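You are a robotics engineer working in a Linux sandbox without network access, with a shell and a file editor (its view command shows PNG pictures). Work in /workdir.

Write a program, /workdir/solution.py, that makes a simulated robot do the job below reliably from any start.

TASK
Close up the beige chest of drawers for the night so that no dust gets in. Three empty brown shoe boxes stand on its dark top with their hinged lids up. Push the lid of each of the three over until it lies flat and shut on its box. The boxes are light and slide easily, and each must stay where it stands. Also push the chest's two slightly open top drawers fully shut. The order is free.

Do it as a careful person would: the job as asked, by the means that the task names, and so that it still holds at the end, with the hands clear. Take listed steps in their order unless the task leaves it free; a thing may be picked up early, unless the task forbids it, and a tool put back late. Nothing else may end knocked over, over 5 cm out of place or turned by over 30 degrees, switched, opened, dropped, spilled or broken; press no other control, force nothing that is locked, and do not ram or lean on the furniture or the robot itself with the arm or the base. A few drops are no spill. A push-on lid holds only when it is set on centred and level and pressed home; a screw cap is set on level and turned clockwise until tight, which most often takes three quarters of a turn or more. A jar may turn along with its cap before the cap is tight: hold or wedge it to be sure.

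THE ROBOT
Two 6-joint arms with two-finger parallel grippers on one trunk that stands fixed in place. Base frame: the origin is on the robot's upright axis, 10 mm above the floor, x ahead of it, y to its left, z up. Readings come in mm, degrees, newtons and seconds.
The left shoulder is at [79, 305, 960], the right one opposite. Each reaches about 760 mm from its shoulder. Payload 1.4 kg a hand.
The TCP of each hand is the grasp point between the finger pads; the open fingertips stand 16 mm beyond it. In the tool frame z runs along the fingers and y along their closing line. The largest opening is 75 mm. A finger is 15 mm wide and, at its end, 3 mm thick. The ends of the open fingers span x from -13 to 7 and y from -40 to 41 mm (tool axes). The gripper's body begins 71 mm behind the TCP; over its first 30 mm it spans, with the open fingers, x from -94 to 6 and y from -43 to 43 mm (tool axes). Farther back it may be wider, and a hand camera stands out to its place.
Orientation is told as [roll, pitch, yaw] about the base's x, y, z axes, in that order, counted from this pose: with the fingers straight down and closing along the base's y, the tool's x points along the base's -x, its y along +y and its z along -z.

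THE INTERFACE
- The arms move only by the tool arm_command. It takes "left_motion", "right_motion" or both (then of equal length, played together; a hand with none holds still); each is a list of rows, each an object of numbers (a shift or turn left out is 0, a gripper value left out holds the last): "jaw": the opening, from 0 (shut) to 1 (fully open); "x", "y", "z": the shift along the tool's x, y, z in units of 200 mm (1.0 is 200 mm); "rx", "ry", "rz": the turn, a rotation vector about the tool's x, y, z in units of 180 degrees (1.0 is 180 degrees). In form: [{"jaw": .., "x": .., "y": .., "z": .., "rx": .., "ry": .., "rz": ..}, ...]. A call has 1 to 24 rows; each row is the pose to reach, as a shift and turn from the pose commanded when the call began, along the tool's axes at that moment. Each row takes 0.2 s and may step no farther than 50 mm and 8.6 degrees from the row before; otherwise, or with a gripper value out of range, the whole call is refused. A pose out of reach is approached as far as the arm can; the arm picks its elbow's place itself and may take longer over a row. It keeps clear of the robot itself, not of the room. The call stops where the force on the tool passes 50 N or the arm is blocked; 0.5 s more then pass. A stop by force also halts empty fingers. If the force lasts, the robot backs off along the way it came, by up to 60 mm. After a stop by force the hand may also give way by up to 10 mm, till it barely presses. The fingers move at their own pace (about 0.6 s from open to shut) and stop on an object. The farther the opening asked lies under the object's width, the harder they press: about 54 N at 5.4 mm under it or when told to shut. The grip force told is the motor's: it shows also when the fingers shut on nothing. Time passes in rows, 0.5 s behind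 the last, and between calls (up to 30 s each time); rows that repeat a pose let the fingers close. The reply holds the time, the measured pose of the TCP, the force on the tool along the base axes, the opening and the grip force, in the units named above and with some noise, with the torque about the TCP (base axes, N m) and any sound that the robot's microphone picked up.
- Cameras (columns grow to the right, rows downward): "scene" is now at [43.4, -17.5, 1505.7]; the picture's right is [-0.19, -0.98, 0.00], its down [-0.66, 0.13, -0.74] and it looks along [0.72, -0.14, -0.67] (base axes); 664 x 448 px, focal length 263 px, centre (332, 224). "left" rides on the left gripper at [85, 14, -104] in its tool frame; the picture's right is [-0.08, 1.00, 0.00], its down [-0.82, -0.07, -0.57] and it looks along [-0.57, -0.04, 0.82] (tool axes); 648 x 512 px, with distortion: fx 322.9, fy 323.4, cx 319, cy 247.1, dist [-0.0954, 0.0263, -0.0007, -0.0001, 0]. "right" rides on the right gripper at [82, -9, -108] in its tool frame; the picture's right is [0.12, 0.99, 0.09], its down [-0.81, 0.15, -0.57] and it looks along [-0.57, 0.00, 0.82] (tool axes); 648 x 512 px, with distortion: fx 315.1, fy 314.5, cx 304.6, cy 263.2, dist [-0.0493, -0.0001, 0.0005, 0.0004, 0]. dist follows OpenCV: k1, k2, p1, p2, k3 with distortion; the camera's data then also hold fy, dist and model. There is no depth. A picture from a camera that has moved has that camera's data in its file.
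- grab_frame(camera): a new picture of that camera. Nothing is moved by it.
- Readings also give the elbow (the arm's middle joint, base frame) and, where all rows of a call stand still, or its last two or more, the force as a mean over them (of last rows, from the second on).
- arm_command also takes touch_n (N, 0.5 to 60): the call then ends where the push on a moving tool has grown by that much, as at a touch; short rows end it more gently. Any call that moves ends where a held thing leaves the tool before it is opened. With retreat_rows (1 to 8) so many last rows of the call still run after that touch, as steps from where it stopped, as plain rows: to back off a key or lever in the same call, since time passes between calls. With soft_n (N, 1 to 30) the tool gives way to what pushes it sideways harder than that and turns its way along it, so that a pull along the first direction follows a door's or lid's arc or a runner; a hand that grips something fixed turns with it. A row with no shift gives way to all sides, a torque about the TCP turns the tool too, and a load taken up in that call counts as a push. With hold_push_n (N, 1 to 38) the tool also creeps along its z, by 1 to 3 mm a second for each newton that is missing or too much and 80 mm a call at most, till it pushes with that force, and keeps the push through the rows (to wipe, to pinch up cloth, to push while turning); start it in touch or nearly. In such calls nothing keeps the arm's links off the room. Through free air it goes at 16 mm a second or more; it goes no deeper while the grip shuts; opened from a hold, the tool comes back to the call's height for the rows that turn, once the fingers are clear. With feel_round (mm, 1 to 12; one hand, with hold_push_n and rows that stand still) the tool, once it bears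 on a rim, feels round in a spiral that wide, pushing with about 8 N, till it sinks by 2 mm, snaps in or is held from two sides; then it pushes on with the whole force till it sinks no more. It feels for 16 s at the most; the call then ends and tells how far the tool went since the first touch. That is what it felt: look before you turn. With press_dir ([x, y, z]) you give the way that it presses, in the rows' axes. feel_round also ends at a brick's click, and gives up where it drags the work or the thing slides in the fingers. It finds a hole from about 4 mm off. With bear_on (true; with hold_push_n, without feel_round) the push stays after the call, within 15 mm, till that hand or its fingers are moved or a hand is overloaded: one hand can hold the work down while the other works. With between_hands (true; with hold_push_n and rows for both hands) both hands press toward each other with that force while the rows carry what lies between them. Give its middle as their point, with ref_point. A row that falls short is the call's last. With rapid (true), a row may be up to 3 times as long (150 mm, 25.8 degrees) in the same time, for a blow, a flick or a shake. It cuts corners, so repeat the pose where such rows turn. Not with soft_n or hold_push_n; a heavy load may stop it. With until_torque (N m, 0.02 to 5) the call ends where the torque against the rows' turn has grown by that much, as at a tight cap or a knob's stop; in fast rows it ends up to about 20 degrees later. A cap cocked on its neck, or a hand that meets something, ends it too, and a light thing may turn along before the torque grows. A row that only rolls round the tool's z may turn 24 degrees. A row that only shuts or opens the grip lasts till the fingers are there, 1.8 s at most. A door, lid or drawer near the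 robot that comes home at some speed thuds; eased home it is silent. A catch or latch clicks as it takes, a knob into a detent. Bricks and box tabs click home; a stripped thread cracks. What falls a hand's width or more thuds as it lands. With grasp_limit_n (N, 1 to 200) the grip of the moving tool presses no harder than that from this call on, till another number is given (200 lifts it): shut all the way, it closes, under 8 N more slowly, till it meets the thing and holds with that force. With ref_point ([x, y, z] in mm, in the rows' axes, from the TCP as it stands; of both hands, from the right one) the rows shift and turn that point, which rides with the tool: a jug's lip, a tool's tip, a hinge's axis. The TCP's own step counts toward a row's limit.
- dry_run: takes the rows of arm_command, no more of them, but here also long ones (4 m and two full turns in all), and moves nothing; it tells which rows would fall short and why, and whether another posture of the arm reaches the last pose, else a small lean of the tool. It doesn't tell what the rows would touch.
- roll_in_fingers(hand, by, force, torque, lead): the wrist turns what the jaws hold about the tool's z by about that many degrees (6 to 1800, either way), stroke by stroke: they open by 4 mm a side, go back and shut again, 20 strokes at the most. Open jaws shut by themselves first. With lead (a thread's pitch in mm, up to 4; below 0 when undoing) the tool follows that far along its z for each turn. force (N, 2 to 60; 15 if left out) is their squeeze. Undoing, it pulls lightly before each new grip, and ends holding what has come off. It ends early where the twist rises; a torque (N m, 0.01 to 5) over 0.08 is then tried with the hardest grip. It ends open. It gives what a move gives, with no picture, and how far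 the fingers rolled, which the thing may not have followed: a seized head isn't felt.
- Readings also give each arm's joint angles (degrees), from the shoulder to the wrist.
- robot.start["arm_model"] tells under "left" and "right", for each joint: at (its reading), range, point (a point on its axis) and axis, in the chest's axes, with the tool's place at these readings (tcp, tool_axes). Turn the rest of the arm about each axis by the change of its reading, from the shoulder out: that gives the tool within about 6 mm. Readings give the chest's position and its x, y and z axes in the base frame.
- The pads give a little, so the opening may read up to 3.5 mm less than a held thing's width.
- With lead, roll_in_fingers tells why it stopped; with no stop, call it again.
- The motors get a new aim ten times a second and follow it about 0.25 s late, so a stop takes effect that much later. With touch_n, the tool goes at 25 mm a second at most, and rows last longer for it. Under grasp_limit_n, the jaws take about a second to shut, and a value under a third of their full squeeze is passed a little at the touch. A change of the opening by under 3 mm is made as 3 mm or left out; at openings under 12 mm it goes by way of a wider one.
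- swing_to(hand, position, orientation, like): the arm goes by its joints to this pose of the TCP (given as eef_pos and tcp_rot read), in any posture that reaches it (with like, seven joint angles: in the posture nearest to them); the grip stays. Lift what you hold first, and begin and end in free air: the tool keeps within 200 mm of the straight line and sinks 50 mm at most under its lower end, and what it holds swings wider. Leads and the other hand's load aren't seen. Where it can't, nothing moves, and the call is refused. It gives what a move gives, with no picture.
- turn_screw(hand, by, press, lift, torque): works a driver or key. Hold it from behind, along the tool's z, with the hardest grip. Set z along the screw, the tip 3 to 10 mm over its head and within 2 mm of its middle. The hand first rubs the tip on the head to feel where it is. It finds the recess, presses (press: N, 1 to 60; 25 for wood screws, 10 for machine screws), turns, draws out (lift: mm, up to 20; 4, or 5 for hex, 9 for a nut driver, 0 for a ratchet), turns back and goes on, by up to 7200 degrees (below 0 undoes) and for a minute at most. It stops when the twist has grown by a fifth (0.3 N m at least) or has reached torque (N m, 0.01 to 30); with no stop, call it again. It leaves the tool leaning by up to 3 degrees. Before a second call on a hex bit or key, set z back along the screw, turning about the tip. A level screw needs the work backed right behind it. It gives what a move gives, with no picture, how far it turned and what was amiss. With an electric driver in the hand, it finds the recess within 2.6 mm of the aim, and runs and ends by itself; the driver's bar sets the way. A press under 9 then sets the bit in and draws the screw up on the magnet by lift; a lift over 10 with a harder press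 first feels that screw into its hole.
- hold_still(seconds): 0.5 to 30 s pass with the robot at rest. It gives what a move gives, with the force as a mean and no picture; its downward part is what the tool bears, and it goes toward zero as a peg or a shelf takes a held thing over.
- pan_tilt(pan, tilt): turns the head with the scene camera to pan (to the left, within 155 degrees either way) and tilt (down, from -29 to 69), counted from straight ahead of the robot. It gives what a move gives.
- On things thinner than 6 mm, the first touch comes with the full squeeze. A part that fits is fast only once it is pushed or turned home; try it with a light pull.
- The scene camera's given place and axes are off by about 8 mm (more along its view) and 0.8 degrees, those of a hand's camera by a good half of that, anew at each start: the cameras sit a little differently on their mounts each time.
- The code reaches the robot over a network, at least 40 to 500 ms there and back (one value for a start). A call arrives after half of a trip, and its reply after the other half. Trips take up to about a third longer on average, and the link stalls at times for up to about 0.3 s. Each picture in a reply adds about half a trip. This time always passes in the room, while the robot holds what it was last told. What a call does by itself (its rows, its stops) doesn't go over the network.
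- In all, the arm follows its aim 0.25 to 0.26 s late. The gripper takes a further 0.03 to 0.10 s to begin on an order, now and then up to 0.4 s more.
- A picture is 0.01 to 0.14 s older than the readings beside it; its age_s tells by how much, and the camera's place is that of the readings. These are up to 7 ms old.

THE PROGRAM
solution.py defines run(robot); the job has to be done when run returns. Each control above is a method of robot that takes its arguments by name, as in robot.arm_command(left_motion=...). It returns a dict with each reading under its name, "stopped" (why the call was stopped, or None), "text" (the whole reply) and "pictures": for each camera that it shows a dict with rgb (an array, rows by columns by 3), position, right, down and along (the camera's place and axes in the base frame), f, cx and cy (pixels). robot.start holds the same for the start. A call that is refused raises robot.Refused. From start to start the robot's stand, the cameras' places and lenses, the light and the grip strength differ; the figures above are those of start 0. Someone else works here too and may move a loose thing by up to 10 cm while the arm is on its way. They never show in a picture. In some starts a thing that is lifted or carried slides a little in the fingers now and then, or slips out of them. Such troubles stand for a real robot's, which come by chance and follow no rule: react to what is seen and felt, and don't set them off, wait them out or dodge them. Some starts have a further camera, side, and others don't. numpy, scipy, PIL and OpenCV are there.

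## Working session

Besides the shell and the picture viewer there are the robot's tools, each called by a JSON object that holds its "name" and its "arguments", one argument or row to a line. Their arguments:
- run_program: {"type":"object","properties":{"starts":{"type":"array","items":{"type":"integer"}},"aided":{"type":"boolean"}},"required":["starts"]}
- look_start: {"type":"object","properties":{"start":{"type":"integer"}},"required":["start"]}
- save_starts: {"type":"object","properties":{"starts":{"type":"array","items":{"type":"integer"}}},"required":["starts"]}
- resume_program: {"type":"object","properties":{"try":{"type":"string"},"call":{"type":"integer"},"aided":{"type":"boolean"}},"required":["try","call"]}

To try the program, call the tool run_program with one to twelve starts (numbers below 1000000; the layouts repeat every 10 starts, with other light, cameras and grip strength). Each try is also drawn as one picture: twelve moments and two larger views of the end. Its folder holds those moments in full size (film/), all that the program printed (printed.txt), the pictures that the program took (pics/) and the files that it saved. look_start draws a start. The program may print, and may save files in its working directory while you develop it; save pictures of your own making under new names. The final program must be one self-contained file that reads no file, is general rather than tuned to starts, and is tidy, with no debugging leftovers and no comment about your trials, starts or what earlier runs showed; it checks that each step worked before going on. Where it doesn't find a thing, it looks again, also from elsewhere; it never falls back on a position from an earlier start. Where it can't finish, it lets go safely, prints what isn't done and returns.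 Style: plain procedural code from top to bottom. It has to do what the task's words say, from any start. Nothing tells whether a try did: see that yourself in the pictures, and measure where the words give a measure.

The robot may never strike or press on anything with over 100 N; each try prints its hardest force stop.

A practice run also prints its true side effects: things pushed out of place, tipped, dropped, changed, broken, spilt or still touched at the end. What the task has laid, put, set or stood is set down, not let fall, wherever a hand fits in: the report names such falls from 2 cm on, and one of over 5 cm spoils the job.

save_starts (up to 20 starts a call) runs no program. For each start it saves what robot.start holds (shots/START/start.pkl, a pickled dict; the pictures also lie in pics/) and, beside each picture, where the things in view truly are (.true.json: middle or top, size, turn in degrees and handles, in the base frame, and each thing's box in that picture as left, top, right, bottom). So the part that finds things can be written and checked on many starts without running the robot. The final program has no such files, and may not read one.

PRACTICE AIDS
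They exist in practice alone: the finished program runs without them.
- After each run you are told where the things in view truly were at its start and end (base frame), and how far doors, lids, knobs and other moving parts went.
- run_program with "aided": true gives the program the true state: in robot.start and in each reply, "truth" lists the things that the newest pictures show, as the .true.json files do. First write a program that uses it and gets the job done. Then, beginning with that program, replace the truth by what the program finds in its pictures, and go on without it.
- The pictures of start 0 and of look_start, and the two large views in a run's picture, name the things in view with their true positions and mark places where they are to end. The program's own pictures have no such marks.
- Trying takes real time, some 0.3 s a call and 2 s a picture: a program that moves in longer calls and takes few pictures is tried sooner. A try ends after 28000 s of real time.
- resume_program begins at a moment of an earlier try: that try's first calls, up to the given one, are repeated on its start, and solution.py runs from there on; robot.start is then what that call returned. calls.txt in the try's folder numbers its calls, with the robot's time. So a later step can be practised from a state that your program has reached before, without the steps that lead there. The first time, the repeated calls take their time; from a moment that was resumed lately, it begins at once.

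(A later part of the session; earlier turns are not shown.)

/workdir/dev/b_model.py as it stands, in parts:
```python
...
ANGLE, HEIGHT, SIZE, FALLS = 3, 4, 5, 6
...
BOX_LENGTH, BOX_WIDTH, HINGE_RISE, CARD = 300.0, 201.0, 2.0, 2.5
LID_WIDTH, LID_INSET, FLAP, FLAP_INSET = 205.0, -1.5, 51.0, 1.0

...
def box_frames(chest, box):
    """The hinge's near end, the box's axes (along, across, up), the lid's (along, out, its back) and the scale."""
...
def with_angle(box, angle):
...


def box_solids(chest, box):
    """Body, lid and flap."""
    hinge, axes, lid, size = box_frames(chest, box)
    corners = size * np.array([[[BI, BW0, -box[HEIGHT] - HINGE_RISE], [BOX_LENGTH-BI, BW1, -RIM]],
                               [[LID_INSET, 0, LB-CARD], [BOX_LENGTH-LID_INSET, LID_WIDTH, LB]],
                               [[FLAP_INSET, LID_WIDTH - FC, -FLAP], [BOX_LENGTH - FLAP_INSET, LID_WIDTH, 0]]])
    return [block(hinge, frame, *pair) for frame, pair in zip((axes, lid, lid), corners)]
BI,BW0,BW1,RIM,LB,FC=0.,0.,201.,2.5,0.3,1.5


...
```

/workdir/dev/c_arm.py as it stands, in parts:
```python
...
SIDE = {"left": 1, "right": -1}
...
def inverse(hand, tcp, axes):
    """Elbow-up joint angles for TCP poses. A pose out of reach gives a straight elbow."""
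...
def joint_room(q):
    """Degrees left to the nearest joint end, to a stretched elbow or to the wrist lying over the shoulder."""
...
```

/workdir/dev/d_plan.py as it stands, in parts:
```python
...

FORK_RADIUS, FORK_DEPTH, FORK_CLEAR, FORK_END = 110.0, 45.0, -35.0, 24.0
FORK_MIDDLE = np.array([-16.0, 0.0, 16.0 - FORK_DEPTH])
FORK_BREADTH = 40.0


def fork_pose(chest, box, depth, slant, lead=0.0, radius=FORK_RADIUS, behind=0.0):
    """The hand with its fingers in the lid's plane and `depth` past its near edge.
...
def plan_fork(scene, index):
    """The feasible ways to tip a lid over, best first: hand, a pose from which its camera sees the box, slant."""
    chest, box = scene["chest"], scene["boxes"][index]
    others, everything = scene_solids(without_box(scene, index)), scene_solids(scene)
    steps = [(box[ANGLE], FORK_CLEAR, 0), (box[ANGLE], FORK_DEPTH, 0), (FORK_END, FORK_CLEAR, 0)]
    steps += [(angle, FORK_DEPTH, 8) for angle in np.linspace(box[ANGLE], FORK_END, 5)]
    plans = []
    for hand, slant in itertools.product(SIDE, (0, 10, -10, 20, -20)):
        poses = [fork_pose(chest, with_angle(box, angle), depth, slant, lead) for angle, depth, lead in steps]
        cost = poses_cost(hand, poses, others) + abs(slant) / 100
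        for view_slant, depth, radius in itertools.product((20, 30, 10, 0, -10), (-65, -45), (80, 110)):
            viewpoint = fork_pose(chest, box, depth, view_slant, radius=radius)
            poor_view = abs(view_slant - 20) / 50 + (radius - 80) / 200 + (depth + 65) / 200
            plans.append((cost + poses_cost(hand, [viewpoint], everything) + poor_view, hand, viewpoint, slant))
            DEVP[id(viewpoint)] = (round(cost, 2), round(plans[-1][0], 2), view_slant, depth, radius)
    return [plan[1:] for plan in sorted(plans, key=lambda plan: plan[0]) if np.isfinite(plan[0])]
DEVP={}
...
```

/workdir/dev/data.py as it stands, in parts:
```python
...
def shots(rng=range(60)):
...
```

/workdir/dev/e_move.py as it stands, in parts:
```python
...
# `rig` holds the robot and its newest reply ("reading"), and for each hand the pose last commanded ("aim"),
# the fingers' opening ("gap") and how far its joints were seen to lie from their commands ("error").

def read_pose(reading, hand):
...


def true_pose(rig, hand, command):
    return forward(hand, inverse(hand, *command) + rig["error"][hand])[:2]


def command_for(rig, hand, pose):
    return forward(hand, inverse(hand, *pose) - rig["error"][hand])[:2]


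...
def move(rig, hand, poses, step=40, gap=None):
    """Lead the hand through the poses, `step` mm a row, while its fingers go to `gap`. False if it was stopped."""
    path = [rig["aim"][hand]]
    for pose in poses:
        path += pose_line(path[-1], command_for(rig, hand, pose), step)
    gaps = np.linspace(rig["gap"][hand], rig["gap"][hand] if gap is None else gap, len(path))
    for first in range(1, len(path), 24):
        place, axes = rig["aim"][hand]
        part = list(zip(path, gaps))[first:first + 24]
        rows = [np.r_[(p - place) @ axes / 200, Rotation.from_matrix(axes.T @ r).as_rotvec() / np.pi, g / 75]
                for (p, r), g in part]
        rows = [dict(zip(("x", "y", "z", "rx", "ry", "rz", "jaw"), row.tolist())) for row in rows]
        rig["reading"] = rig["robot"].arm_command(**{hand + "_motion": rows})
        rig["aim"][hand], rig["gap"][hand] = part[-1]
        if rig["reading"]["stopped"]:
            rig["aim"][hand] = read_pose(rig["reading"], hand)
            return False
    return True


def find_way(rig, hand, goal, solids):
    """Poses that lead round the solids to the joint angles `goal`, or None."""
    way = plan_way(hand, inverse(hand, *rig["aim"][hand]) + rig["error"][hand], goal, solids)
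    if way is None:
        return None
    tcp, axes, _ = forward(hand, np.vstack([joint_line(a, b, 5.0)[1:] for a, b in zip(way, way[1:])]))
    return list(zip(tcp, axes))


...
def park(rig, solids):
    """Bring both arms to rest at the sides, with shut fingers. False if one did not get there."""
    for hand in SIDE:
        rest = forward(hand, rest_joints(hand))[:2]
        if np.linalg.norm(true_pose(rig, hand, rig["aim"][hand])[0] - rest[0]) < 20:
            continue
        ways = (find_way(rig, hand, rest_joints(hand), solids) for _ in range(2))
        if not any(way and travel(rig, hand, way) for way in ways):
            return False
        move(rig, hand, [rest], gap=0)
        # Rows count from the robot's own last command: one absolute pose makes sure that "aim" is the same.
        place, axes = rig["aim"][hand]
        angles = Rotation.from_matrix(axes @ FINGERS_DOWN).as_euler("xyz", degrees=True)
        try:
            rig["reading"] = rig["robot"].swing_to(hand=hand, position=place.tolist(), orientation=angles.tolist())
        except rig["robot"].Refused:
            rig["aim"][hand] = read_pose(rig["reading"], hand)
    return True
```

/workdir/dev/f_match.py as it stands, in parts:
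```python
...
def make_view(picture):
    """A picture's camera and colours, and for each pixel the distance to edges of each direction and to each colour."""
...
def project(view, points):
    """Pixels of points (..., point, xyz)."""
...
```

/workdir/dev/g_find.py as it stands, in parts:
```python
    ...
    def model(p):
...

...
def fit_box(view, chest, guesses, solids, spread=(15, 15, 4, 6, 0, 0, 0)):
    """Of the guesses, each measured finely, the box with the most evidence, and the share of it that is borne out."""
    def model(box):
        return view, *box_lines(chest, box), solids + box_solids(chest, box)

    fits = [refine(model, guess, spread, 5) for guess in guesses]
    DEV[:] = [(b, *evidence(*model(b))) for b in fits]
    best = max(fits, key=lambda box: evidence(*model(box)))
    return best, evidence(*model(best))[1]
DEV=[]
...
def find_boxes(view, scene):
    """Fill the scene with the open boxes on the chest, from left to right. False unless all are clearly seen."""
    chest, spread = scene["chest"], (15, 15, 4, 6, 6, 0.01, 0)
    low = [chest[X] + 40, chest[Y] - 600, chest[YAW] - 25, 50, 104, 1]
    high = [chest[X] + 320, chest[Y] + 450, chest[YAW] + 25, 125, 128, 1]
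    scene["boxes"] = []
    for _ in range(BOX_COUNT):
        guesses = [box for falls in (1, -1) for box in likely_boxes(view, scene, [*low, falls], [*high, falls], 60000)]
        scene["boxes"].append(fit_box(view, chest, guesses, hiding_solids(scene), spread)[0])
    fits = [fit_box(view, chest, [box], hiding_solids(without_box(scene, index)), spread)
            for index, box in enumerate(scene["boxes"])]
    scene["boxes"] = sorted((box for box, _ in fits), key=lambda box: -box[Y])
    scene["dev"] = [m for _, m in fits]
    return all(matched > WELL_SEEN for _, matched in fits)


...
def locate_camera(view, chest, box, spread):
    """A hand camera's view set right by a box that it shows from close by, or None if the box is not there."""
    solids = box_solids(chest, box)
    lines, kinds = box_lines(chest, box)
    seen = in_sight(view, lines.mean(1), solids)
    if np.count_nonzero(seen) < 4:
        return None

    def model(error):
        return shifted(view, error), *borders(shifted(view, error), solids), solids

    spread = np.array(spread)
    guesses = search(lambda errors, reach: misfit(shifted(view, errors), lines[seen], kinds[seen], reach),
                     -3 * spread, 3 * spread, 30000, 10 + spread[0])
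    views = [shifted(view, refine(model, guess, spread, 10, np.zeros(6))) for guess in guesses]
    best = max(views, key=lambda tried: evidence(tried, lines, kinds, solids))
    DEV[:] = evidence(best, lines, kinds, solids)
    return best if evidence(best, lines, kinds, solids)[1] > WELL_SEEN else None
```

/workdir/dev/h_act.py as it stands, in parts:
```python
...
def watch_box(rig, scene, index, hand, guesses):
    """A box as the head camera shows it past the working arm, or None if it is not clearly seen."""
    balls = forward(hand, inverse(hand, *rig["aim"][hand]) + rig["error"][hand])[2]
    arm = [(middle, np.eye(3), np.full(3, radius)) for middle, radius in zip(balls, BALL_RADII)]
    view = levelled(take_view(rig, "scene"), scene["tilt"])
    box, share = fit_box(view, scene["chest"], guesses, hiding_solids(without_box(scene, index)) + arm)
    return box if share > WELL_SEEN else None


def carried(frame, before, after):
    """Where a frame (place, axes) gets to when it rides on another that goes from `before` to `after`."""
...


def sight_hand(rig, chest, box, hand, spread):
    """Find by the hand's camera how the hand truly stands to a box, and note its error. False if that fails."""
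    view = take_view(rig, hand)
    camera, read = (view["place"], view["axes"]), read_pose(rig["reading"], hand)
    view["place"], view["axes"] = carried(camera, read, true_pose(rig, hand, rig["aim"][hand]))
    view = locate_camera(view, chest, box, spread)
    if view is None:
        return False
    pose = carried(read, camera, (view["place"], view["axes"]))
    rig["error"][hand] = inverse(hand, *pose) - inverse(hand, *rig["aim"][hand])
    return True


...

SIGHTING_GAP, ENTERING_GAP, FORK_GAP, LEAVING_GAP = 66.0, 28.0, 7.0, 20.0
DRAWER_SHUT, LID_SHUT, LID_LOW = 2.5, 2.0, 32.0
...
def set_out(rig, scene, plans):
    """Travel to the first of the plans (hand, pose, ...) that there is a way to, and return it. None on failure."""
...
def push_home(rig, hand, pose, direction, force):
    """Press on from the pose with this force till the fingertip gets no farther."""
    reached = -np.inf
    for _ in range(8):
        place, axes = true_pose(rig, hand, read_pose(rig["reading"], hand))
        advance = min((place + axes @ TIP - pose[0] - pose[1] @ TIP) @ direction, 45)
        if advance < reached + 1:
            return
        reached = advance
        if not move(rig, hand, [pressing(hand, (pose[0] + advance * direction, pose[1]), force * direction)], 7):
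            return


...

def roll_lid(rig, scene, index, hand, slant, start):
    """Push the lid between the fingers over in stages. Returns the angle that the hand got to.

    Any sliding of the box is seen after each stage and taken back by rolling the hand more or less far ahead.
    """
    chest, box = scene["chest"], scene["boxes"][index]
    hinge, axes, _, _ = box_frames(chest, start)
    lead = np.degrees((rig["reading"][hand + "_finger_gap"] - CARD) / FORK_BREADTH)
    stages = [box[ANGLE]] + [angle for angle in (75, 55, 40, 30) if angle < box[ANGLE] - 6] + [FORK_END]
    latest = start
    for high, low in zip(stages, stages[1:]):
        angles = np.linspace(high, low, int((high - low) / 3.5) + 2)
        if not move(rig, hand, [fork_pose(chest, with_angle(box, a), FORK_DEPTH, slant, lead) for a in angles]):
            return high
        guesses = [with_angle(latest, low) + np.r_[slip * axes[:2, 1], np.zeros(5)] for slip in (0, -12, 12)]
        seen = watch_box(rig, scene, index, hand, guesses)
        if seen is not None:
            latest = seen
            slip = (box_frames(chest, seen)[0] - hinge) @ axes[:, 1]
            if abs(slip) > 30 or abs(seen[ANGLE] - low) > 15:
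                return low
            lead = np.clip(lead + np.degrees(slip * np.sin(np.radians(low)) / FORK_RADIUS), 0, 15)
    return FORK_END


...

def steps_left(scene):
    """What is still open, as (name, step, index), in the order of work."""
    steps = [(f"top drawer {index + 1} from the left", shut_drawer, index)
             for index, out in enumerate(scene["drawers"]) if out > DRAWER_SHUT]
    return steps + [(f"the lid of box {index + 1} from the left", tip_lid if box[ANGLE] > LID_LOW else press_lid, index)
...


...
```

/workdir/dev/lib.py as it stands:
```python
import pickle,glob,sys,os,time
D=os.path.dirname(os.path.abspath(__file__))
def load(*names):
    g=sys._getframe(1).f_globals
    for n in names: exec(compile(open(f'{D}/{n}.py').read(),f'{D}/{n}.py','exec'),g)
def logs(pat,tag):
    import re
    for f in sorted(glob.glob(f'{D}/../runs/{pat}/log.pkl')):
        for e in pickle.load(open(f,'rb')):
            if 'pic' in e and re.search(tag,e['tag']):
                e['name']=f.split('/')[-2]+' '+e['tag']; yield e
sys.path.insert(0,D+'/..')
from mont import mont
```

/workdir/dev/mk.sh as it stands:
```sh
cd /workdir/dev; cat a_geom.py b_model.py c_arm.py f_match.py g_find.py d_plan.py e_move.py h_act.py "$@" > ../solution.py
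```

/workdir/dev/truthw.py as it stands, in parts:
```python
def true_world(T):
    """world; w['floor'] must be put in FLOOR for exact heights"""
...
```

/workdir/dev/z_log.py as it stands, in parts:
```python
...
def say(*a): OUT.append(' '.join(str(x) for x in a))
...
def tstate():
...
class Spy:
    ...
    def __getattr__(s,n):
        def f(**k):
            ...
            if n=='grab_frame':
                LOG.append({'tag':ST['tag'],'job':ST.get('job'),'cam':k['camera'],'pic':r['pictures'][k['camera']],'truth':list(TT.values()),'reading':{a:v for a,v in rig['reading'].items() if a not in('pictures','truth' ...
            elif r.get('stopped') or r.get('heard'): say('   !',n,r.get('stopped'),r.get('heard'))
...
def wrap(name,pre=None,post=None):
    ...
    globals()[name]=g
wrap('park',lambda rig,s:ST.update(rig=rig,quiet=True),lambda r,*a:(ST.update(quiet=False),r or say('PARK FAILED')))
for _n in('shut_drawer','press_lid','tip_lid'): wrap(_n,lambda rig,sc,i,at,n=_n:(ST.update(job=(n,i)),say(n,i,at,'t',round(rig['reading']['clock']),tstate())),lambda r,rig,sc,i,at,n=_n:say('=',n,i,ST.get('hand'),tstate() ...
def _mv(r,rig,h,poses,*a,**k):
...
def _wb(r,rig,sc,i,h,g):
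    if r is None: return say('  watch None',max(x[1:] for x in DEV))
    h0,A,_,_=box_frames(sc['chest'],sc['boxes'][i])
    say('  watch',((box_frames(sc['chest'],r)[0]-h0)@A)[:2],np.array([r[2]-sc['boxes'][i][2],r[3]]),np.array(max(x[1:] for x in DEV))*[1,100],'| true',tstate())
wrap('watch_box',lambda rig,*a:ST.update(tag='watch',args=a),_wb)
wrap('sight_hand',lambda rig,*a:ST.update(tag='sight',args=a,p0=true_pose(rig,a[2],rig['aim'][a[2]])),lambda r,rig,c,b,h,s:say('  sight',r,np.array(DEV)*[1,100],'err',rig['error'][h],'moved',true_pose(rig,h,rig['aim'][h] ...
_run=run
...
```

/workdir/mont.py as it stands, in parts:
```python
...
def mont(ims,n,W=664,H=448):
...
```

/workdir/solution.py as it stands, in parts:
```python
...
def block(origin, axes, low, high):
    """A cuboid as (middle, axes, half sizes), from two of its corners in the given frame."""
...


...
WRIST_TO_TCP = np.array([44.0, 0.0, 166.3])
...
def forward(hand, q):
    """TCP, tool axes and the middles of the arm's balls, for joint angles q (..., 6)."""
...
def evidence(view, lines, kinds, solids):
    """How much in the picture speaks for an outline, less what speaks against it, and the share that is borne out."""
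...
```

View /workdir/v/a.png

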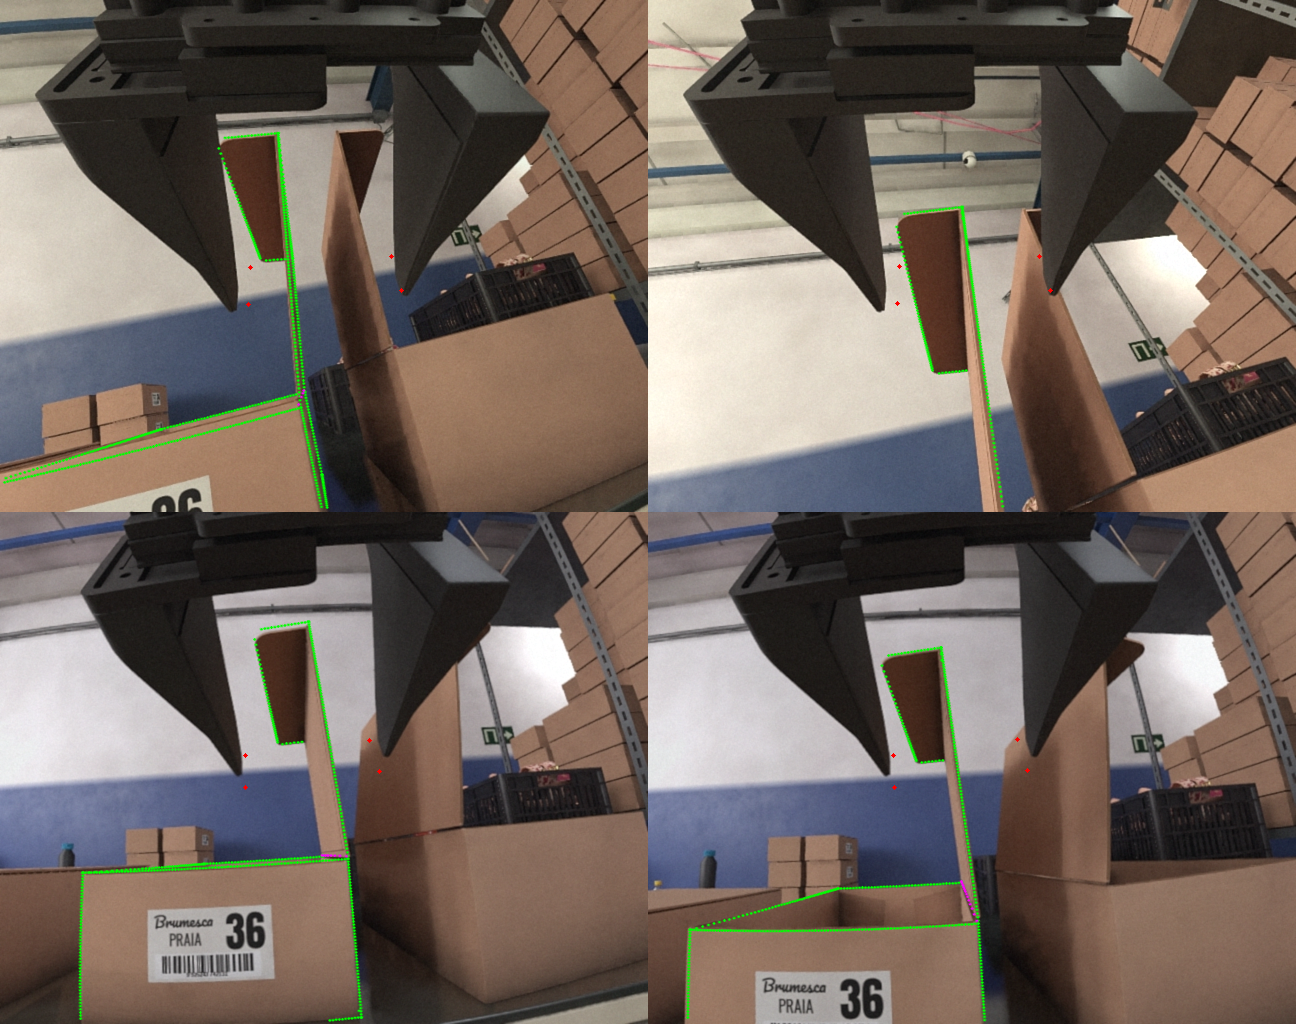

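```bash
cd /workdir; cat dev/data.py; cat > dev/t_tips.py <<'E'
from lib import *
load('a_geom','b_model','c_arm','f_match','g_find','d_plan','e_move','h_act','draw')
ims=[]
for n in range(int(sys.argv[1]),int(sys.argv[2])):
  s=pickle.load(open(f'{D}/../shots/{n}/start.pkl','rb'))
  for hand in SIDE:
    pic=s['pictures'][hand];view=make_view(pic);read=read_pose(s,hand)
    g=s[hand+'_finger_gap']/2
    # rectify on plane z=16 of the tool
    xs,ys=np.meshgrid(np.arange(-40,30,.5),np.arange(-62,62,.5),indexing='ij')
    P=np.stack([xs,ys,0*xs+16],-1)@read[1].T+read[0]
    im=cv2.remap(pic['rgb'][:,:,::-1],project(view,P).astype(np.float32),None,cv2.INTER_CUBIC)
    im=(255*(im/255)**.6).astype(np.uint8)
    for y in(-g,g):
        cv2.drawMarker(im,(int((y+62)*2),int((-3+40)*2)),(0,0,255),cv2.MARKER_CROSS,20,1)
    ims.append(im)
cv2.imwrite('v/a.png',mont(ims,6,248,140))
E
python dev/t_tips.py 0 21
```

```text
import json
def shots(rng=range(60)):
    for n in rng:
        T={}
        for f in glob.glob(f'{D}/../shots/{n}/pics/*.true.json'):
            for t in json.load(open(f))['things']: T[(t['name'],tuple(t['centre']))]=t
        d=pickle.load(open(f'{D}/../shots/{n}/start.pkl','rb'))
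        yield {'name':f'shot{n}','pic':d['pictures']['scene'],'truth':list(T.values()),'reading':d,'cam':'scene'}
def true_view(e,w):
    view=make_view(e['pic']);hand=e['cam']!='scene'
    model=lambda p:scene_model(shifted(view,p),w,not hand)
    _,L,K,S=model(np.zeros(6))
    if hand:
        L=np.concatenate([np.stack([L[:,0]+(L[:,1]-L[:,0])*a for a in (k/3,k/3+1/3)],1) for k in range(3)]);K=np.tile(K,3)
        ok=in_sight(view,L.mean(1),S)&((L-view['place'])@view['axes'][:,2]>20).all(1);L=L[ok];K=K[ok]
    lim=np.array([25,25,25,7,7,7]) if hand else np.array([20,20,20,2,2,2])
    p=search(lambda p,r:misfit(shifted(view,p),L,K,r),-lim,lim,20000 if hand else 4000,25 if hand else 8)[0]
    p=refine(model,p,[30]*3+[3]*3,8 if hand else 4);m=evidence(*model(p))[1]
    return view,p,m
```

View /workdir/v/a.png

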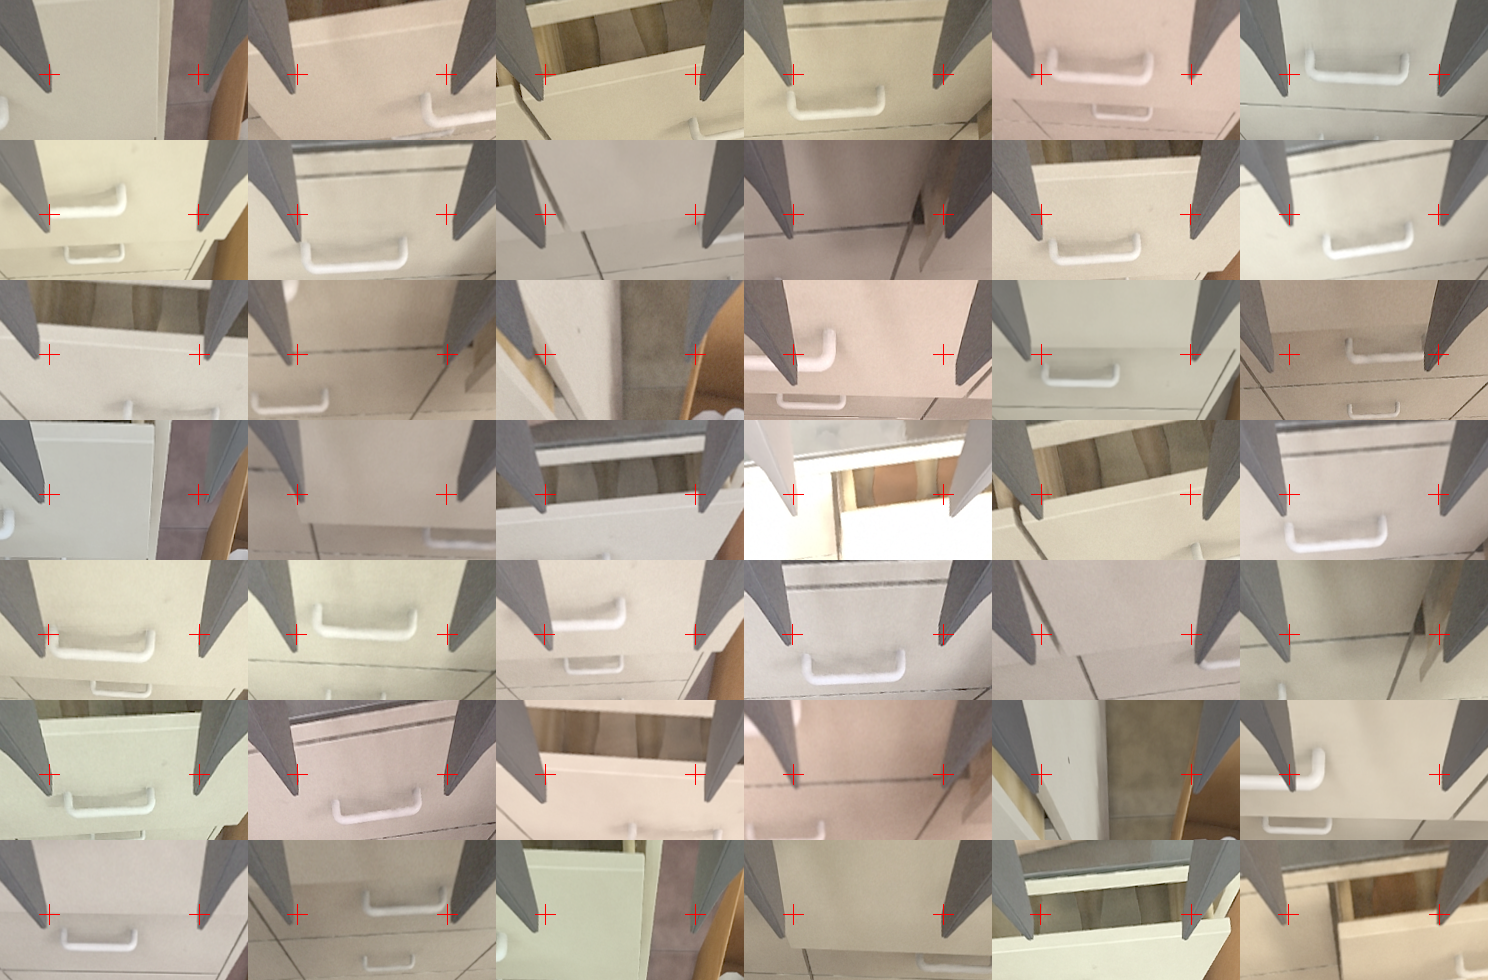

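```bash
cd /workdir; cat > dev/t_plan.py <<'E'
from lib import *
load('a_geom','b_model','c_arm','f_match','g_find','d_plan','truthw','draw','data')
FORK_RADIUS=float(sys.argv[1]);fork_pose.__defaults__=(0.0,FORK_RADIUS,0.0)
for e in shots(range(int(sys.argv[2]),int(sys.argv[3]))):
    try: w=true_world(e['truth'])
    except Exception as x: print(e['name'],'no truth');continue
    FLOOR=w['floor'];o=[]
    for i in range(3):
        p=plan_fork(w,i)
        if not p: o.append('NONE');continue
        hand,vp,slant=p[0];box=w['boxes'][i]
        q=np.array([inverse(hand,*fork_pose(w['chest'],with_angle(box,a),d,slant,l)) for a in (box[3],FORK_END) for d,l in((FORK_CLEAR,0),(FORK_DEPTH,8))])
        o.append(f"{hand[0]}{slant} {tuple(float(x) for x in DEVP[id(vp)])} room {joint_room(q).min():.0f}")
    h=[box_frames(w['chest'],b) for b in w['boxes']]
    P=[x[0]+x[2]@[0,FORK_RADIUS,0] for x in h]
    print(e['name'],o,'nb',(P[2]-P[1])@h[1][2])
E
python dev/t_plan.py 110 0 10; python dev/t_plan.py 125 0 30
```

```text
shot0 ['l0 (0.0, 0.0, 20.0, -65.0, 80.0) room 33', 'r0 (0.82, 0.83, 20.0, -65.0, 80.0) room 25', 'r0 (0.21, 0.45, 20.0, -45.0, 80.0) room 15'] nb [-28.13  15.92  40.32]
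shot1 ['l0 (0.0, 0.0, 20.0, -65.0, 80.0) room 34', 'l0 (0.01, 0.01, 20.0, -65.0, 80.0) room 22', 'l-10 (0.47, 0.47, 20.0, -65.0, 80.0) room 42'] nb [25.96 22.39 62.01]
shot2 ['l0 (0.08, 0.22, 20.0, -45.0, 80.0) room 19', 'l0 (0.12, 0.12, 20.0, -65.0, 80.0) room 17', 'l-10 (0.65, 0.65, 20.0, -65.0, 80.0) room 34'] nb [-11.27  12.21  41.54]
shot3 ['l0 (0.13, 0.32, 20.0, -45.0, 80.0) room 17', 'l0 (0.34, 0.34, 20.0, -65.0, 80.0) room 12', 'l-10 (0.49, 0.49, 20.0, -65.0, 80.0) room 36'] nb [ 8.5  15.24 42.8 ]
shot4 ['l0 (0.0, 0.0, 20.0, -65.0, 80.0) room 41', 'l0 (0.06, 0.06, 20.0, -65.0, 80.0) room 28', 'l-10 (0.26, 0.26, 20.0, -65.0, 80.0) room 42'] nb [-12.52  14.75  37.88]
shot5 ['l0 (0.0, 0.0, 20.0, -65.0, 80.0) room 27', 'l10 (0.17, 0.17, 20.0, -65.0, 80.0) room 19', 'l-10 (0.17, 0.17, 20.0, -65.0, 80.0) room 25'] nb [-10.2    7.44  78.65]
shot6 ['l0 (0.0, 0.0, 20.0, -65.0, 80.0) room 29', 'l20 (0.26, 0.26, 20.0, -65.0, 80.0) room 20', 'r-10 (0.15, 0.15, 20.0, -65.0, 80.0) room 27'] nb [ -3.01   4.83 109.65]
shot7 ['r0 (0.02, 0.02, 20.0, -65.0, 80.0) room 22', 'r0 (0.03, 0.03, 20.0, -65.0, 80.0) room 23', 'r-10 (0.12, 0.12, 20.0, -65.0, 80.0) room 41'] nb [-18.85  15.87  55.39]
shot8 ['l0 (0.0, 0.0, 20.0, -65.0, 80.0) room 30', 'l0 (0.0, 0.0, 20.0, -65.0, 80.0) room 38', 'r0 (0.04, 0.04, 20.0, -65.0, 80.0) room 31'] nb [ 9.72 20.83 63.7 ]
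shot9 ['l0 (0.1, 0.1, 20.0, -65.0, 80.0) room 18', 'r0 (0.05, 0.05, 20.0, -65.0, 80.0) room 24', 'r0 (0.15, 0.15, 20.0, -65.0, 80.0) room 22'] nb [-13.63  28.3   49.93]
shot0 ['l0 (0.0, 0.0, 20.0, -65.0, 80.0) room 35', 'r0 (0.84, 0.86, 20.0, -65.0, 80.0) room 25', 'r0 (0.21, 0.45, 20.0, -45.0, 80.0) room 15'] nb [-28.1   15.9   39.51]
shot1 ['l0 (0.0, 0.0, 20.0, -65.0, 80.0) room 34', 'l0 (0.0, 0.0, 20.0, -65.0, 80.0) room 24', 'l-10 (0.47, 0.47, 20.0, -65.0, 80.0) room 42'] nb [25.97 22.36 61.07]
shot2 ['l0 (0.08, 0.23, 20.0, -45.0, 80.0) room 19', 'r-10 (0.2, 0.2, 20.0, -65.0, 80.0) room 18', 'l0 (0.48, 0.48, 20.0, -65.0, 80.0) room 23'] nb [-11.05  12.2   42.01]
shot3 ['l0 (0.15, 0.35, 20.0, -45.0, 80.0) room 17', 'l20 (0.4, 0.4, 20.0, -65.0, 80.0) room 15', 'l-10 (0.4, 0.4, 20.0, -65.0, 80.0) room 35'] nb [ 8.62 15.22 42.05]
shot4 ['l0 (0.0, 0.0, 20.0, -65.0, 80.0) room 39', 'l0 (0.06, 0.06, 20.0, -65.0, 80.0) room 28', 'l0 (0.19, 0.19, 20.0, -65.0, 80.0) room 38'] nb [-12.33  14.74  37.3 ]
shot5 ['l0 (0.0, 0.0, 20.0, -65.0, 80.0) room 27', 'l10 (0.14, 0.14, 20.0, -65.0, 80.0) room 21', 'l-10 (0.21, 0.21, 20.0, -65.0, 80.0) room 25'] nb [-10.5    7.35  77.1 ]
shot6 ['l0 (0.0, 0.0, 20.0, -65.0, 80.0) room 27', 'l20 (0.23, 0.23, 20.0, -65.0, 80.0) room 21', 'r-10 (0.19, 0.19, 20.0, -65.0, 80.0) room 28'] nb [ -2.72   4.34 113.42]
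shot7 ['r0 (0.03, 0.03, 20.0, -65.0, 80.0) room 21', 'r0 (0.02, 0.02, 20.0, -65.0, 80.0) room 23', 'r-10 (0.12, 0.12, 20.0, -65.0, 80.0) room 40'] nb [-19.23  15.69  57.65]
shot8 ['l0 (0.0, 0.0, 20.0, -65.0, 80.0) room 32', 'l0 (0.0, 0.0, 20.0, -65.0, 80.0) room 37', 'r0 (0.05, 0.05, 20.0, -65.0, 80.0) room 32'] nb [ 9.35 20.25 59.57]
shot9 ['l0 (0.06, 0.06, 20.0, -65.0, 80.0) room 20', 'r0 (0.09, 0.09, 20.0, -65.0, 80.0) room 23', 'r-10 (0.16, 0.16, 20.0, -65.0, 80.0) room 20'] nb [-13.66  27.8   46.1 ]
shot10 ['l10 (0.11, 0.11, 20.0, -65.0, 80.0) room 23', 'l0 (0.0, 0.0, 20.0, -65.0, 80.0) room 24', 'r10 (0.57, 0.57, 20.0, -65.0, 80.0) room 12'] nb [ 0.36 14.68 62.68]
shot11 ['l0 (0.0, 0.0, 20.0, -65.0, 80.0) room 34', 'l0 (0.0, 0.0, 20.0, -65.0, 80.0) room 24', 'l-10 (0.47, 0.47, 20.0, -65.0, 80.0) room 42'] nb [25.97 22.36 61.07]
shot12 ['l0 (0.08, 0.23, 20.0, -45.0, 80.0) room 19', 'r-10 (0.2, 0.2, 20.0, -65.0, 80.0) room 18', 'l0 (0.48, 0.48, 20.0, -65.0, 80.0) room 23'] nb [-11.05  12.2   42.01]
shot13 ['l0 (0.15, 0.35, 20.0, -45.0, 80.0) room 17', 'l20 (0.4, 0.4, 20.0, -65.0, 80.0) room 15', 'l-10 (0.4, 0.4, 20.0, -65.0, 80.0) room 35'] nb [ 8.62 15.22 42.05]
shot14 ['l0 (0.0, 0.0, 20.0, -65.0, 80.0) room 39', 'l0 (0.06, 0.06, 20.0, -65.0, 80.0) room 28', 'l0 (0.19, 0.19, 20.0, -65.0, 80.0) room 38'] nb [-12.33  14.74  37.3 ]
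shot15 ['l0 (0.0, 0.0, 20.0, -65.0, 80.0) room 27', 'l10 (0.14, 0.14, 20.0, -65.0, 80.0) room 21', 'l-10 (0.21, 0.21, 20.0, -65.0, 80.0) room 25'] nb [-10.5    7.35  77.1 ]
shot16 ['l0 (0.0, 0.0, 20.0, -65.0, 80.0) room 27', 'l20 (0.23, 0.23, 20.0, -65.0, 80.0) room 21', 'r-10 (0.19, 0.19, 20.0, -65.0, 80.0) room 28'] nb [ -2.72   4.34 113.42]
shot17 ['r0 (0.03, 0.03, 20.0, -65.0, 80.0) room 21', 'r0 (0.02, 0.02, 20.0, -65.0, 80.0) room 23', 'r-10 (0.12, 0.12, 20.0, -65.0, 80.0) room 40'] nb [-19.23  15.69  57.65]
shot18 ['l0 (0.0, 0.0, 20.0, -65.0, 80.0) room 32', 'l0 (0.0, 0.0, 20.0, -65.0, 80.0) room 37', 'r0 (0.05, 0.05, 20.0, -65.0, 80.0) room 32'] nb [ 9.35 20.25 59.57]
shot19 ['l0 (0.06, 0.06, 20.0, -65.0, 80.0) room 20', 'r0 (0.09, 0.09, 20.0, -65.0, 80.0) room 23', 'r-10 (0.16, 0.16, 20.0, -65.0, 80.0) room 20'] nb [-13.66  27.8   46.1 ]
shot20 ['l10 (0.11, 0.11, 20.0, -65.0, 80.0) room 23', 'l0 (0.0, 0.0, 20.0, -65.0, 80.0) room 24', 'r10 (0.57, 0.57, 20.0, -65.0, 80.0) room 12'] nb [ 0.36 14.68 62.68]
shot21 ['l0 (0.0, 0.0, 20.0, -65.0, 80.0) room 34', 'l0 (0.0, 0.0, 20.0, -65.0, 80.0) room 24', 'l-10 (0.47, 0.47, 20.0, -65.0, 80.0) room 42'] nb [25.97 22.36 61.07]
shot22 ['l0 (0.08, 0.23, 20.0, -45.0, 80.0) room 19', 'r-10 (0.2, 0.2, 20.0, -65.0, 80.0) room 18', 'l0 (0.48, 0.48, 20.0, -65.0, 80.0) room 23'] nb [-11.05  12.2   42.01]
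shot23 ['l0 (0.15, 0.35, 20.0, -45.0, 80.0) room 17', 'l20 (0.4, 0.4, 20.0, -65.0, 80.0) room 15', 'l-10 (0.4, 0.4, 20.0, -65.0, 80.0) room 35'] nb [ 8.62 15.22 42.05]
shot24 ['l0 (0.0, 0.0, 20.0, -65.0, 80.0) room 39', 'l0 (0.06, 0.06, 20.0, -65.0, 80.0) room 28', 'l0 (0.19, 0.19, 20.0, -65.0, 80.0) room 38'] nb [-12.33  14.74  37.3 ]
shot25 ['l0 (0.0, 0.0, 20.0, -65.0, 80.0) room 27', 'l10 (0.14, 0.14, 20.0, -65.0, 80.0) room 21', 'l-10 (0.21, 0.21, 20.0, -65.0, 80.0) room 25'] nb [-10.5    7.35  77.1 ]
shot26 ['l0 (0.0, 0.0, 20.0, -65.0, 80.0) room 27', 'l20 (0.23, 0.23, 20.0, -65.0, 80.0) room 21', 'r-10 (0.19, 0.19, 20.0, -65.0, 80.0) room 28'] nb [ -2.72   4.34 113.42]
shot27 ['r0 (0.03, 0.03, 20.0, -65.0, 80.0) room 21', 'r0 (0.02, 0.02, 20.0, -65.0, 80.0) room 23', 'r-10 (0.12, 0.12, 20.0, -65.0, 80.0) room 40'] nb [-19.23  15.69  57.65]
shot28 ['l0 (0.0, 0.0, 20.0, -65.0, 80.0) room 32', 'l0 (0.0, 0.0, 20.0, -65.0, 80.0) room 37', 'r0 (0.05, 0.05, 20.0, -65.0, 80.0) room 32'] nb [ 9.35 20.25 59.57]
shot29 ['l0 (0.06, 0.06, 20.0, -65.0, 80.0) room 20', 'r0 (0.09, 0.09, 20.0, -65.0, 80.0) room 23', 'r-10 (0.16, 0.16, 20.0, -65.0, 80.0) room 20'] nb [-13.66  27.8   46.1 ]
```

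```bash
cd /workdir/dev; python - <<'E'
import re
def sub(f,a,b):
    s=open(f).read(); assert s.count(a)==1,(f,a,s.count(a)); open(f,'w').write(s.replace(a,b))
sub('e_move.py','''and how far its joints were seen to lie from their commands ("error").''','''and how far the hand was seen to lie from its command ("error").''')
sub('e_move.py','''def true_pose(rig, hand, command):
    return forward(hand, inverse(hand, *command) + rig["error"][hand])[:2]


def command_for(rig, hand, pose):
    return forward(hand, inverse(hand, *pose) - rig["error"][hand])[:2]
''','''def displaced(pose, error):
    """A hand's pose moved by error[:3] (mm) and turned about its wrist by error[3:] (degrees, base axes)."""
    axes = Rotation.from_rotvec(error[3:], degrees=True).as_matrix() @ pose[1]
    return pose[0] + error[:3] + (axes - pose[1]) @ WRIST_TO_TCP, axes


def true_pose(rig, hand):
    return displaced(rig["aim"][hand], rig["error"][hand])
''')
sub('e_move.py','command_for(rig, hand, pose), step','displaced(pose, -rig["error"][hand]), step')
sub('e_move.py','inverse(hand, *rig["aim"][hand]) + rig["error"][hand], goal','inverse(hand, *true_pose(rig, hand)), goal')
sub('e_move.py','true_pose(rig, hand, rig["aim"][hand])[0]','true_pose(rig, hand)[0]')
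sub('h_act.py','inverse(hand, *rig["aim"][hand]) + rig["error"][hand])[2]','inverse(hand, *true_pose(rig, hand)))[2]')
sub('h_act.py','true_pose(rig, hand, rig["aim"][hand]))','true_pose(rig, hand))')
sub('h_act.py','''    pose = carried(read, camera, (view["place"], view["axes"]))
    rig["error"][hand] = inverse(hand, *pose) - inverse(hand, *rig["aim"][hand])
''','''    place, axes = carried(read, camera, (view["place"], view["axes"]))
    rig["error"][hand][3:] = Rotation.from_matrix(axes @ rig["aim"][hand][1].T).as_rotvec(degrees=True)
    rig["error"][hand][:3] += place - true_pose(rig, hand)[0]
''')
sub('h_act.py','true_pose(rig, hand, read_pose(rig["reading"], hand))','displaced(read_pose(rig["reading"], hand), rig["error"][hand])')
s=open('h_act.py').read()
a=s.index('def roll_lid');b=s.index('def steps_left')
s=s[:a]+'''def enter_fork(rig, scene, index, hand, viewpoint, slant):
    """Bring the fingers on both sides of a lid. False, with the hand still clear, if the box is not seen in place."""
    chest, box = scene["chest"], scene["boxes"][index]
    for pose, spread in ((viewpoint, (15, 4)), (fork_pose(chest, box, FORK_CLEAR, slant), (3, 1))):
        if not (move(rig, hand, [pose] * 3, 12, SIGHTING_GAP) and sight_hand(rig, chest, box, hand, spread)):
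            return False
    seen = watch_box(rig, scene, index, hand, [box])
    if seen is not None and np.linalg.norm(seen[:2] - box[:2]) > 12:
        return False
    move(rig, hand, [fork_pose(chest, box, -15, slant)], 6, WIDE_GAP)
    move(rig, hand, [fork_pose(chest, box, FORK_DEPTH, slant)], 10, NARROW_GAP)
    return True


def roll_lid(rig, scene, index, hand, slant):
    """Push the lid between the fingers over in stages, and keep its box in the scene up to date.

    After each stage the lid shows where the fingers truly are. Any sliding of the box is taken back
    by rolling the hand more or less far ahead.
    """
    chest, start, lead = scene["chest"], scene["boxes"][index], FORK_LEAD
    home, axes, _, _ = box_frames(chest, start)
    move(rig, hand, [fork_pose(chest, start, FORK_DEPTH, slant, lead)] * 5, gap=FORK_GAP)
    for angle in [angle for angle in FORK_STAGES if angle < start[ANGLE] - 5]:
        if not move(rig, hand, [fork_pose(chest, with_angle(start, angle), FORK_DEPTH, slant, lead)], 7):
            return
        expected = with_angle(scene["boxes"][index], angle)
        guesses = [expected + np.r_[slip * axes[:2, 1], np.zeros(5)] for slip in (0, -12, 12)]
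        seen = watch_box(rig, scene, index, hand, guesses)
        scene["boxes"][index] = expected if seen is None else seen
        if seen is None:
            continue
        (hinge, _, lid, _), (place, tool) = box_frames(chest, seen), true_pose(rig, hand)
        slip, aside = (hinge - home) @ axes[:, 1], (hinge - place - tool @ FORK_MIDDLE) @ lid[:, 2] - CARD / 2
        if max(abs(slip), abs(aside)) > MOST_SLIP:
            return
        rig["error"][hand][:3] += aside * lid[:, 2]
        slip_angle = np.degrees(slip * np.sin(np.radians(angle)) / FORK_RADIUS)
        lead = np.clip(lead + np.median([0, seen[ANGLE] - angle, slip_angle]), 0, 2 * FORK_LEAD)


def tip_lid(rig, scene, index, attempt):
    """Take a raised lid's edge between the fingers, push it over till it is low and draw the fingers off."""
    plan = set_out(rig, scene, plan_fork(scene, index)[3 * attempt:])
    if plan is None or not enter_fork(rig, scene, index, *plan):
        return
    hand, _, slant = plan
    roll_lid(rig, scene, index, hand, slant)
    for depth in (FORK_DEPTH, FORK_CLEAR):
        move(rig, hand, [fork_pose(scene["chest"], scene["boxes"][index], depth, slant, behind=2)] * 2, 12, WIDE_GAP)


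'''+s[b:]
s=s.replace('SIGHTING_GAP, ENTERING_GAP, FORK_GAP, LEAVING_GAP = 66.0, 28.0, 7.0, 20.0','''SIGHTING_GAP, WIDE_GAP, NARROW_GAP, FORK_GAP = 66.0, 37.0, 22.0, 7.0
FORK_STAGES = (100, 78, 58, 40, FORK_END)
MOST_SLIP = 35.0''')
open('h_act.py','w').write(s)
sub('d_plan.py','FORK_RADIUS, FORK_DEPTH, FORK_CLEAR, FORK_END = 110.0, 45.0, -35.0, 24.0','FORK_RADIUS, FORK_DEPTH, FORK_CLEAR = 125.0, 45.0, -38.0\nFORK_LEAD, FORK_END = 6.0, 25.0')
sub('d_plan.py','FORK_BREADTH = 40.0\n','')
sub('d_plan.py','(angle, FORK_DEPTH, 8)','(angle, FORK_DEPTH, FORK_LEAD)')
sub('d_plan.py','''            DEVP[id(viewpoint)] = (round(cost, 2), round(plans[-1][0], 2), view_slant, depth, radius)\n''','')
sub('d_plan.py','DEVP={}\n','')
sub('g_find.py','''    DEV[:] = [(b, *evidence(*model(b))) for b in fits]\n''','')
sub('g_find.py','DEV=[]\n','')
sub('g_find.py','''    scene["dev"] = [m for _, m in fits]\n''','')
sub('g_find.py','''    DEV[:] = evidence(best, lines, kinds, solids)\n''','')
sub('g_find.py','''    spread = np.array(spread)\n''','''    spread = np.repeat(spread, 3)\n''')
sub('g_find.py','''    """A hand camera's view set right by a box that it shows from close by, or None if the box is not there."""''','''    """A hand camera's view, known within `spread` (mm, degrees), set right by a box. None if that is not there."""''')
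sub('b_model.py','''    corners = size * np.array([[[BI, BW0, -box[HEIGHT] - HINGE_RISE], [BOX_LENGTH-BI, BW1, -RIM]],
                               [[LID_INSET, 0, LB-CARD], [BOX_LENGTH-LID_INSET, LID_WIDTH, LB]],
                               [[FLAP_INSET, LID_WIDTH - FC, -FLAP], [BOX_LENGTH - FLAP_INSET, LID_WIDTH, 0]]])
    return [block(hinge, frame, *pair) for frame, pair in zip((axes, lid, lid), corners)]
BI,BW0,BW1,RIM,LB,FC=0.,0.,201.,2.5,0.3,1.5
''','''    corners = size * np.array([[[0, 0, -box[HEIGHT] - HINGE_RISE], [BOX_LENGTH, BOX_WIDTH, -CARD]],
                               [[LID_INSET, 0, LID_BACK - CARD], [BOX_LENGTH - LID_INSET, LID_WIDTH, LID_BACK]],
                               [[FLAP_INSET, LID_WIDTH - FLAP_CARD, -FLAP], [BOX_LENGTH - FLAP_INSET, LID_WIDTH, 0]]])
    return [block(hinge, frame, *pair) for frame, pair in zip((axes, lid, lid), corners)]
''')
sub('b_model.py','LID_WIDTH, LID_INSET, FLAP, FLAP_INSET = 205.0, -1.5, 51.0, 1.0','LID_WIDTH, LID_INSET, LID_BACK, FLAP, FLAP_INSET, FLAP_CARD = 205.0, -1.5, 0.3, 51.0, 1.0, 1.5')
# logging
sub('z_log.py',"'error':dict(rig['error'])","'error':copy.deepcopy(rig['error'])")
sub('z_log.py',"wrap('park',","wrap('evidence',None,lambda r,*a:ST.update(ev=np.array(r)*[1,100]))\nwrap('park',")
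sub('z_log.py',"return say('  watch None',max(x[1:] for x in DEV))","return say('  watch None',ST['ev'],'| true',tstate())")
sub('z_log.py',"""    h0,A,_,_=box_frames(sc['chest'],sc['boxes'][i])
    say('  watch',((box_frames(sc['chest'],r)[0]-h0)@A)[:2],np.array([r[2]-sc['boxes'][i][2],r[3]]),np.array(max(x[1:] for x in DEV))*[1,100],'| true',tstate())""",
"""    b=ST['sc']['boxes'][i];h0,A,_,_=box_frames(sc['chest'],b);hg,_,lid,_=box_frames(sc['chest'],r);p,t=true_pose(rig,h)
    say('  watch',((hg-h0)@A)[:2],np.array([r[2]-b[2],r[3]]),ST['ev'],'aside',round((hg-p-t@FORK_MIDDLE)@lid[:,2]-CARD/2,1),'| true',tstate())""")
sub('z_log.py',"ST.update(job=(n,i))","ST.update(job=(n,i),sc=copy.deepcopy(sc))")
sub('z_log.py',"p0=true_pose(rig,a[2],rig['aim'][a[2]])","p0=true_pose(rig,a[2])")
sub('z_log.py',"np.array(DEV)*[1,100]","ST['ev']")
sub('z_log.py',"true_pose(rig,h,rig['aim'][h])","true_pose(rig,h)")
E
sh mk.sh truthw.py z_log.py; grep -n "DEV\|command_for" ../solution.py; python -m pyflakes ../solution.py 2>&1 | head
```

```text
python3.13: No module named pyflakes
```

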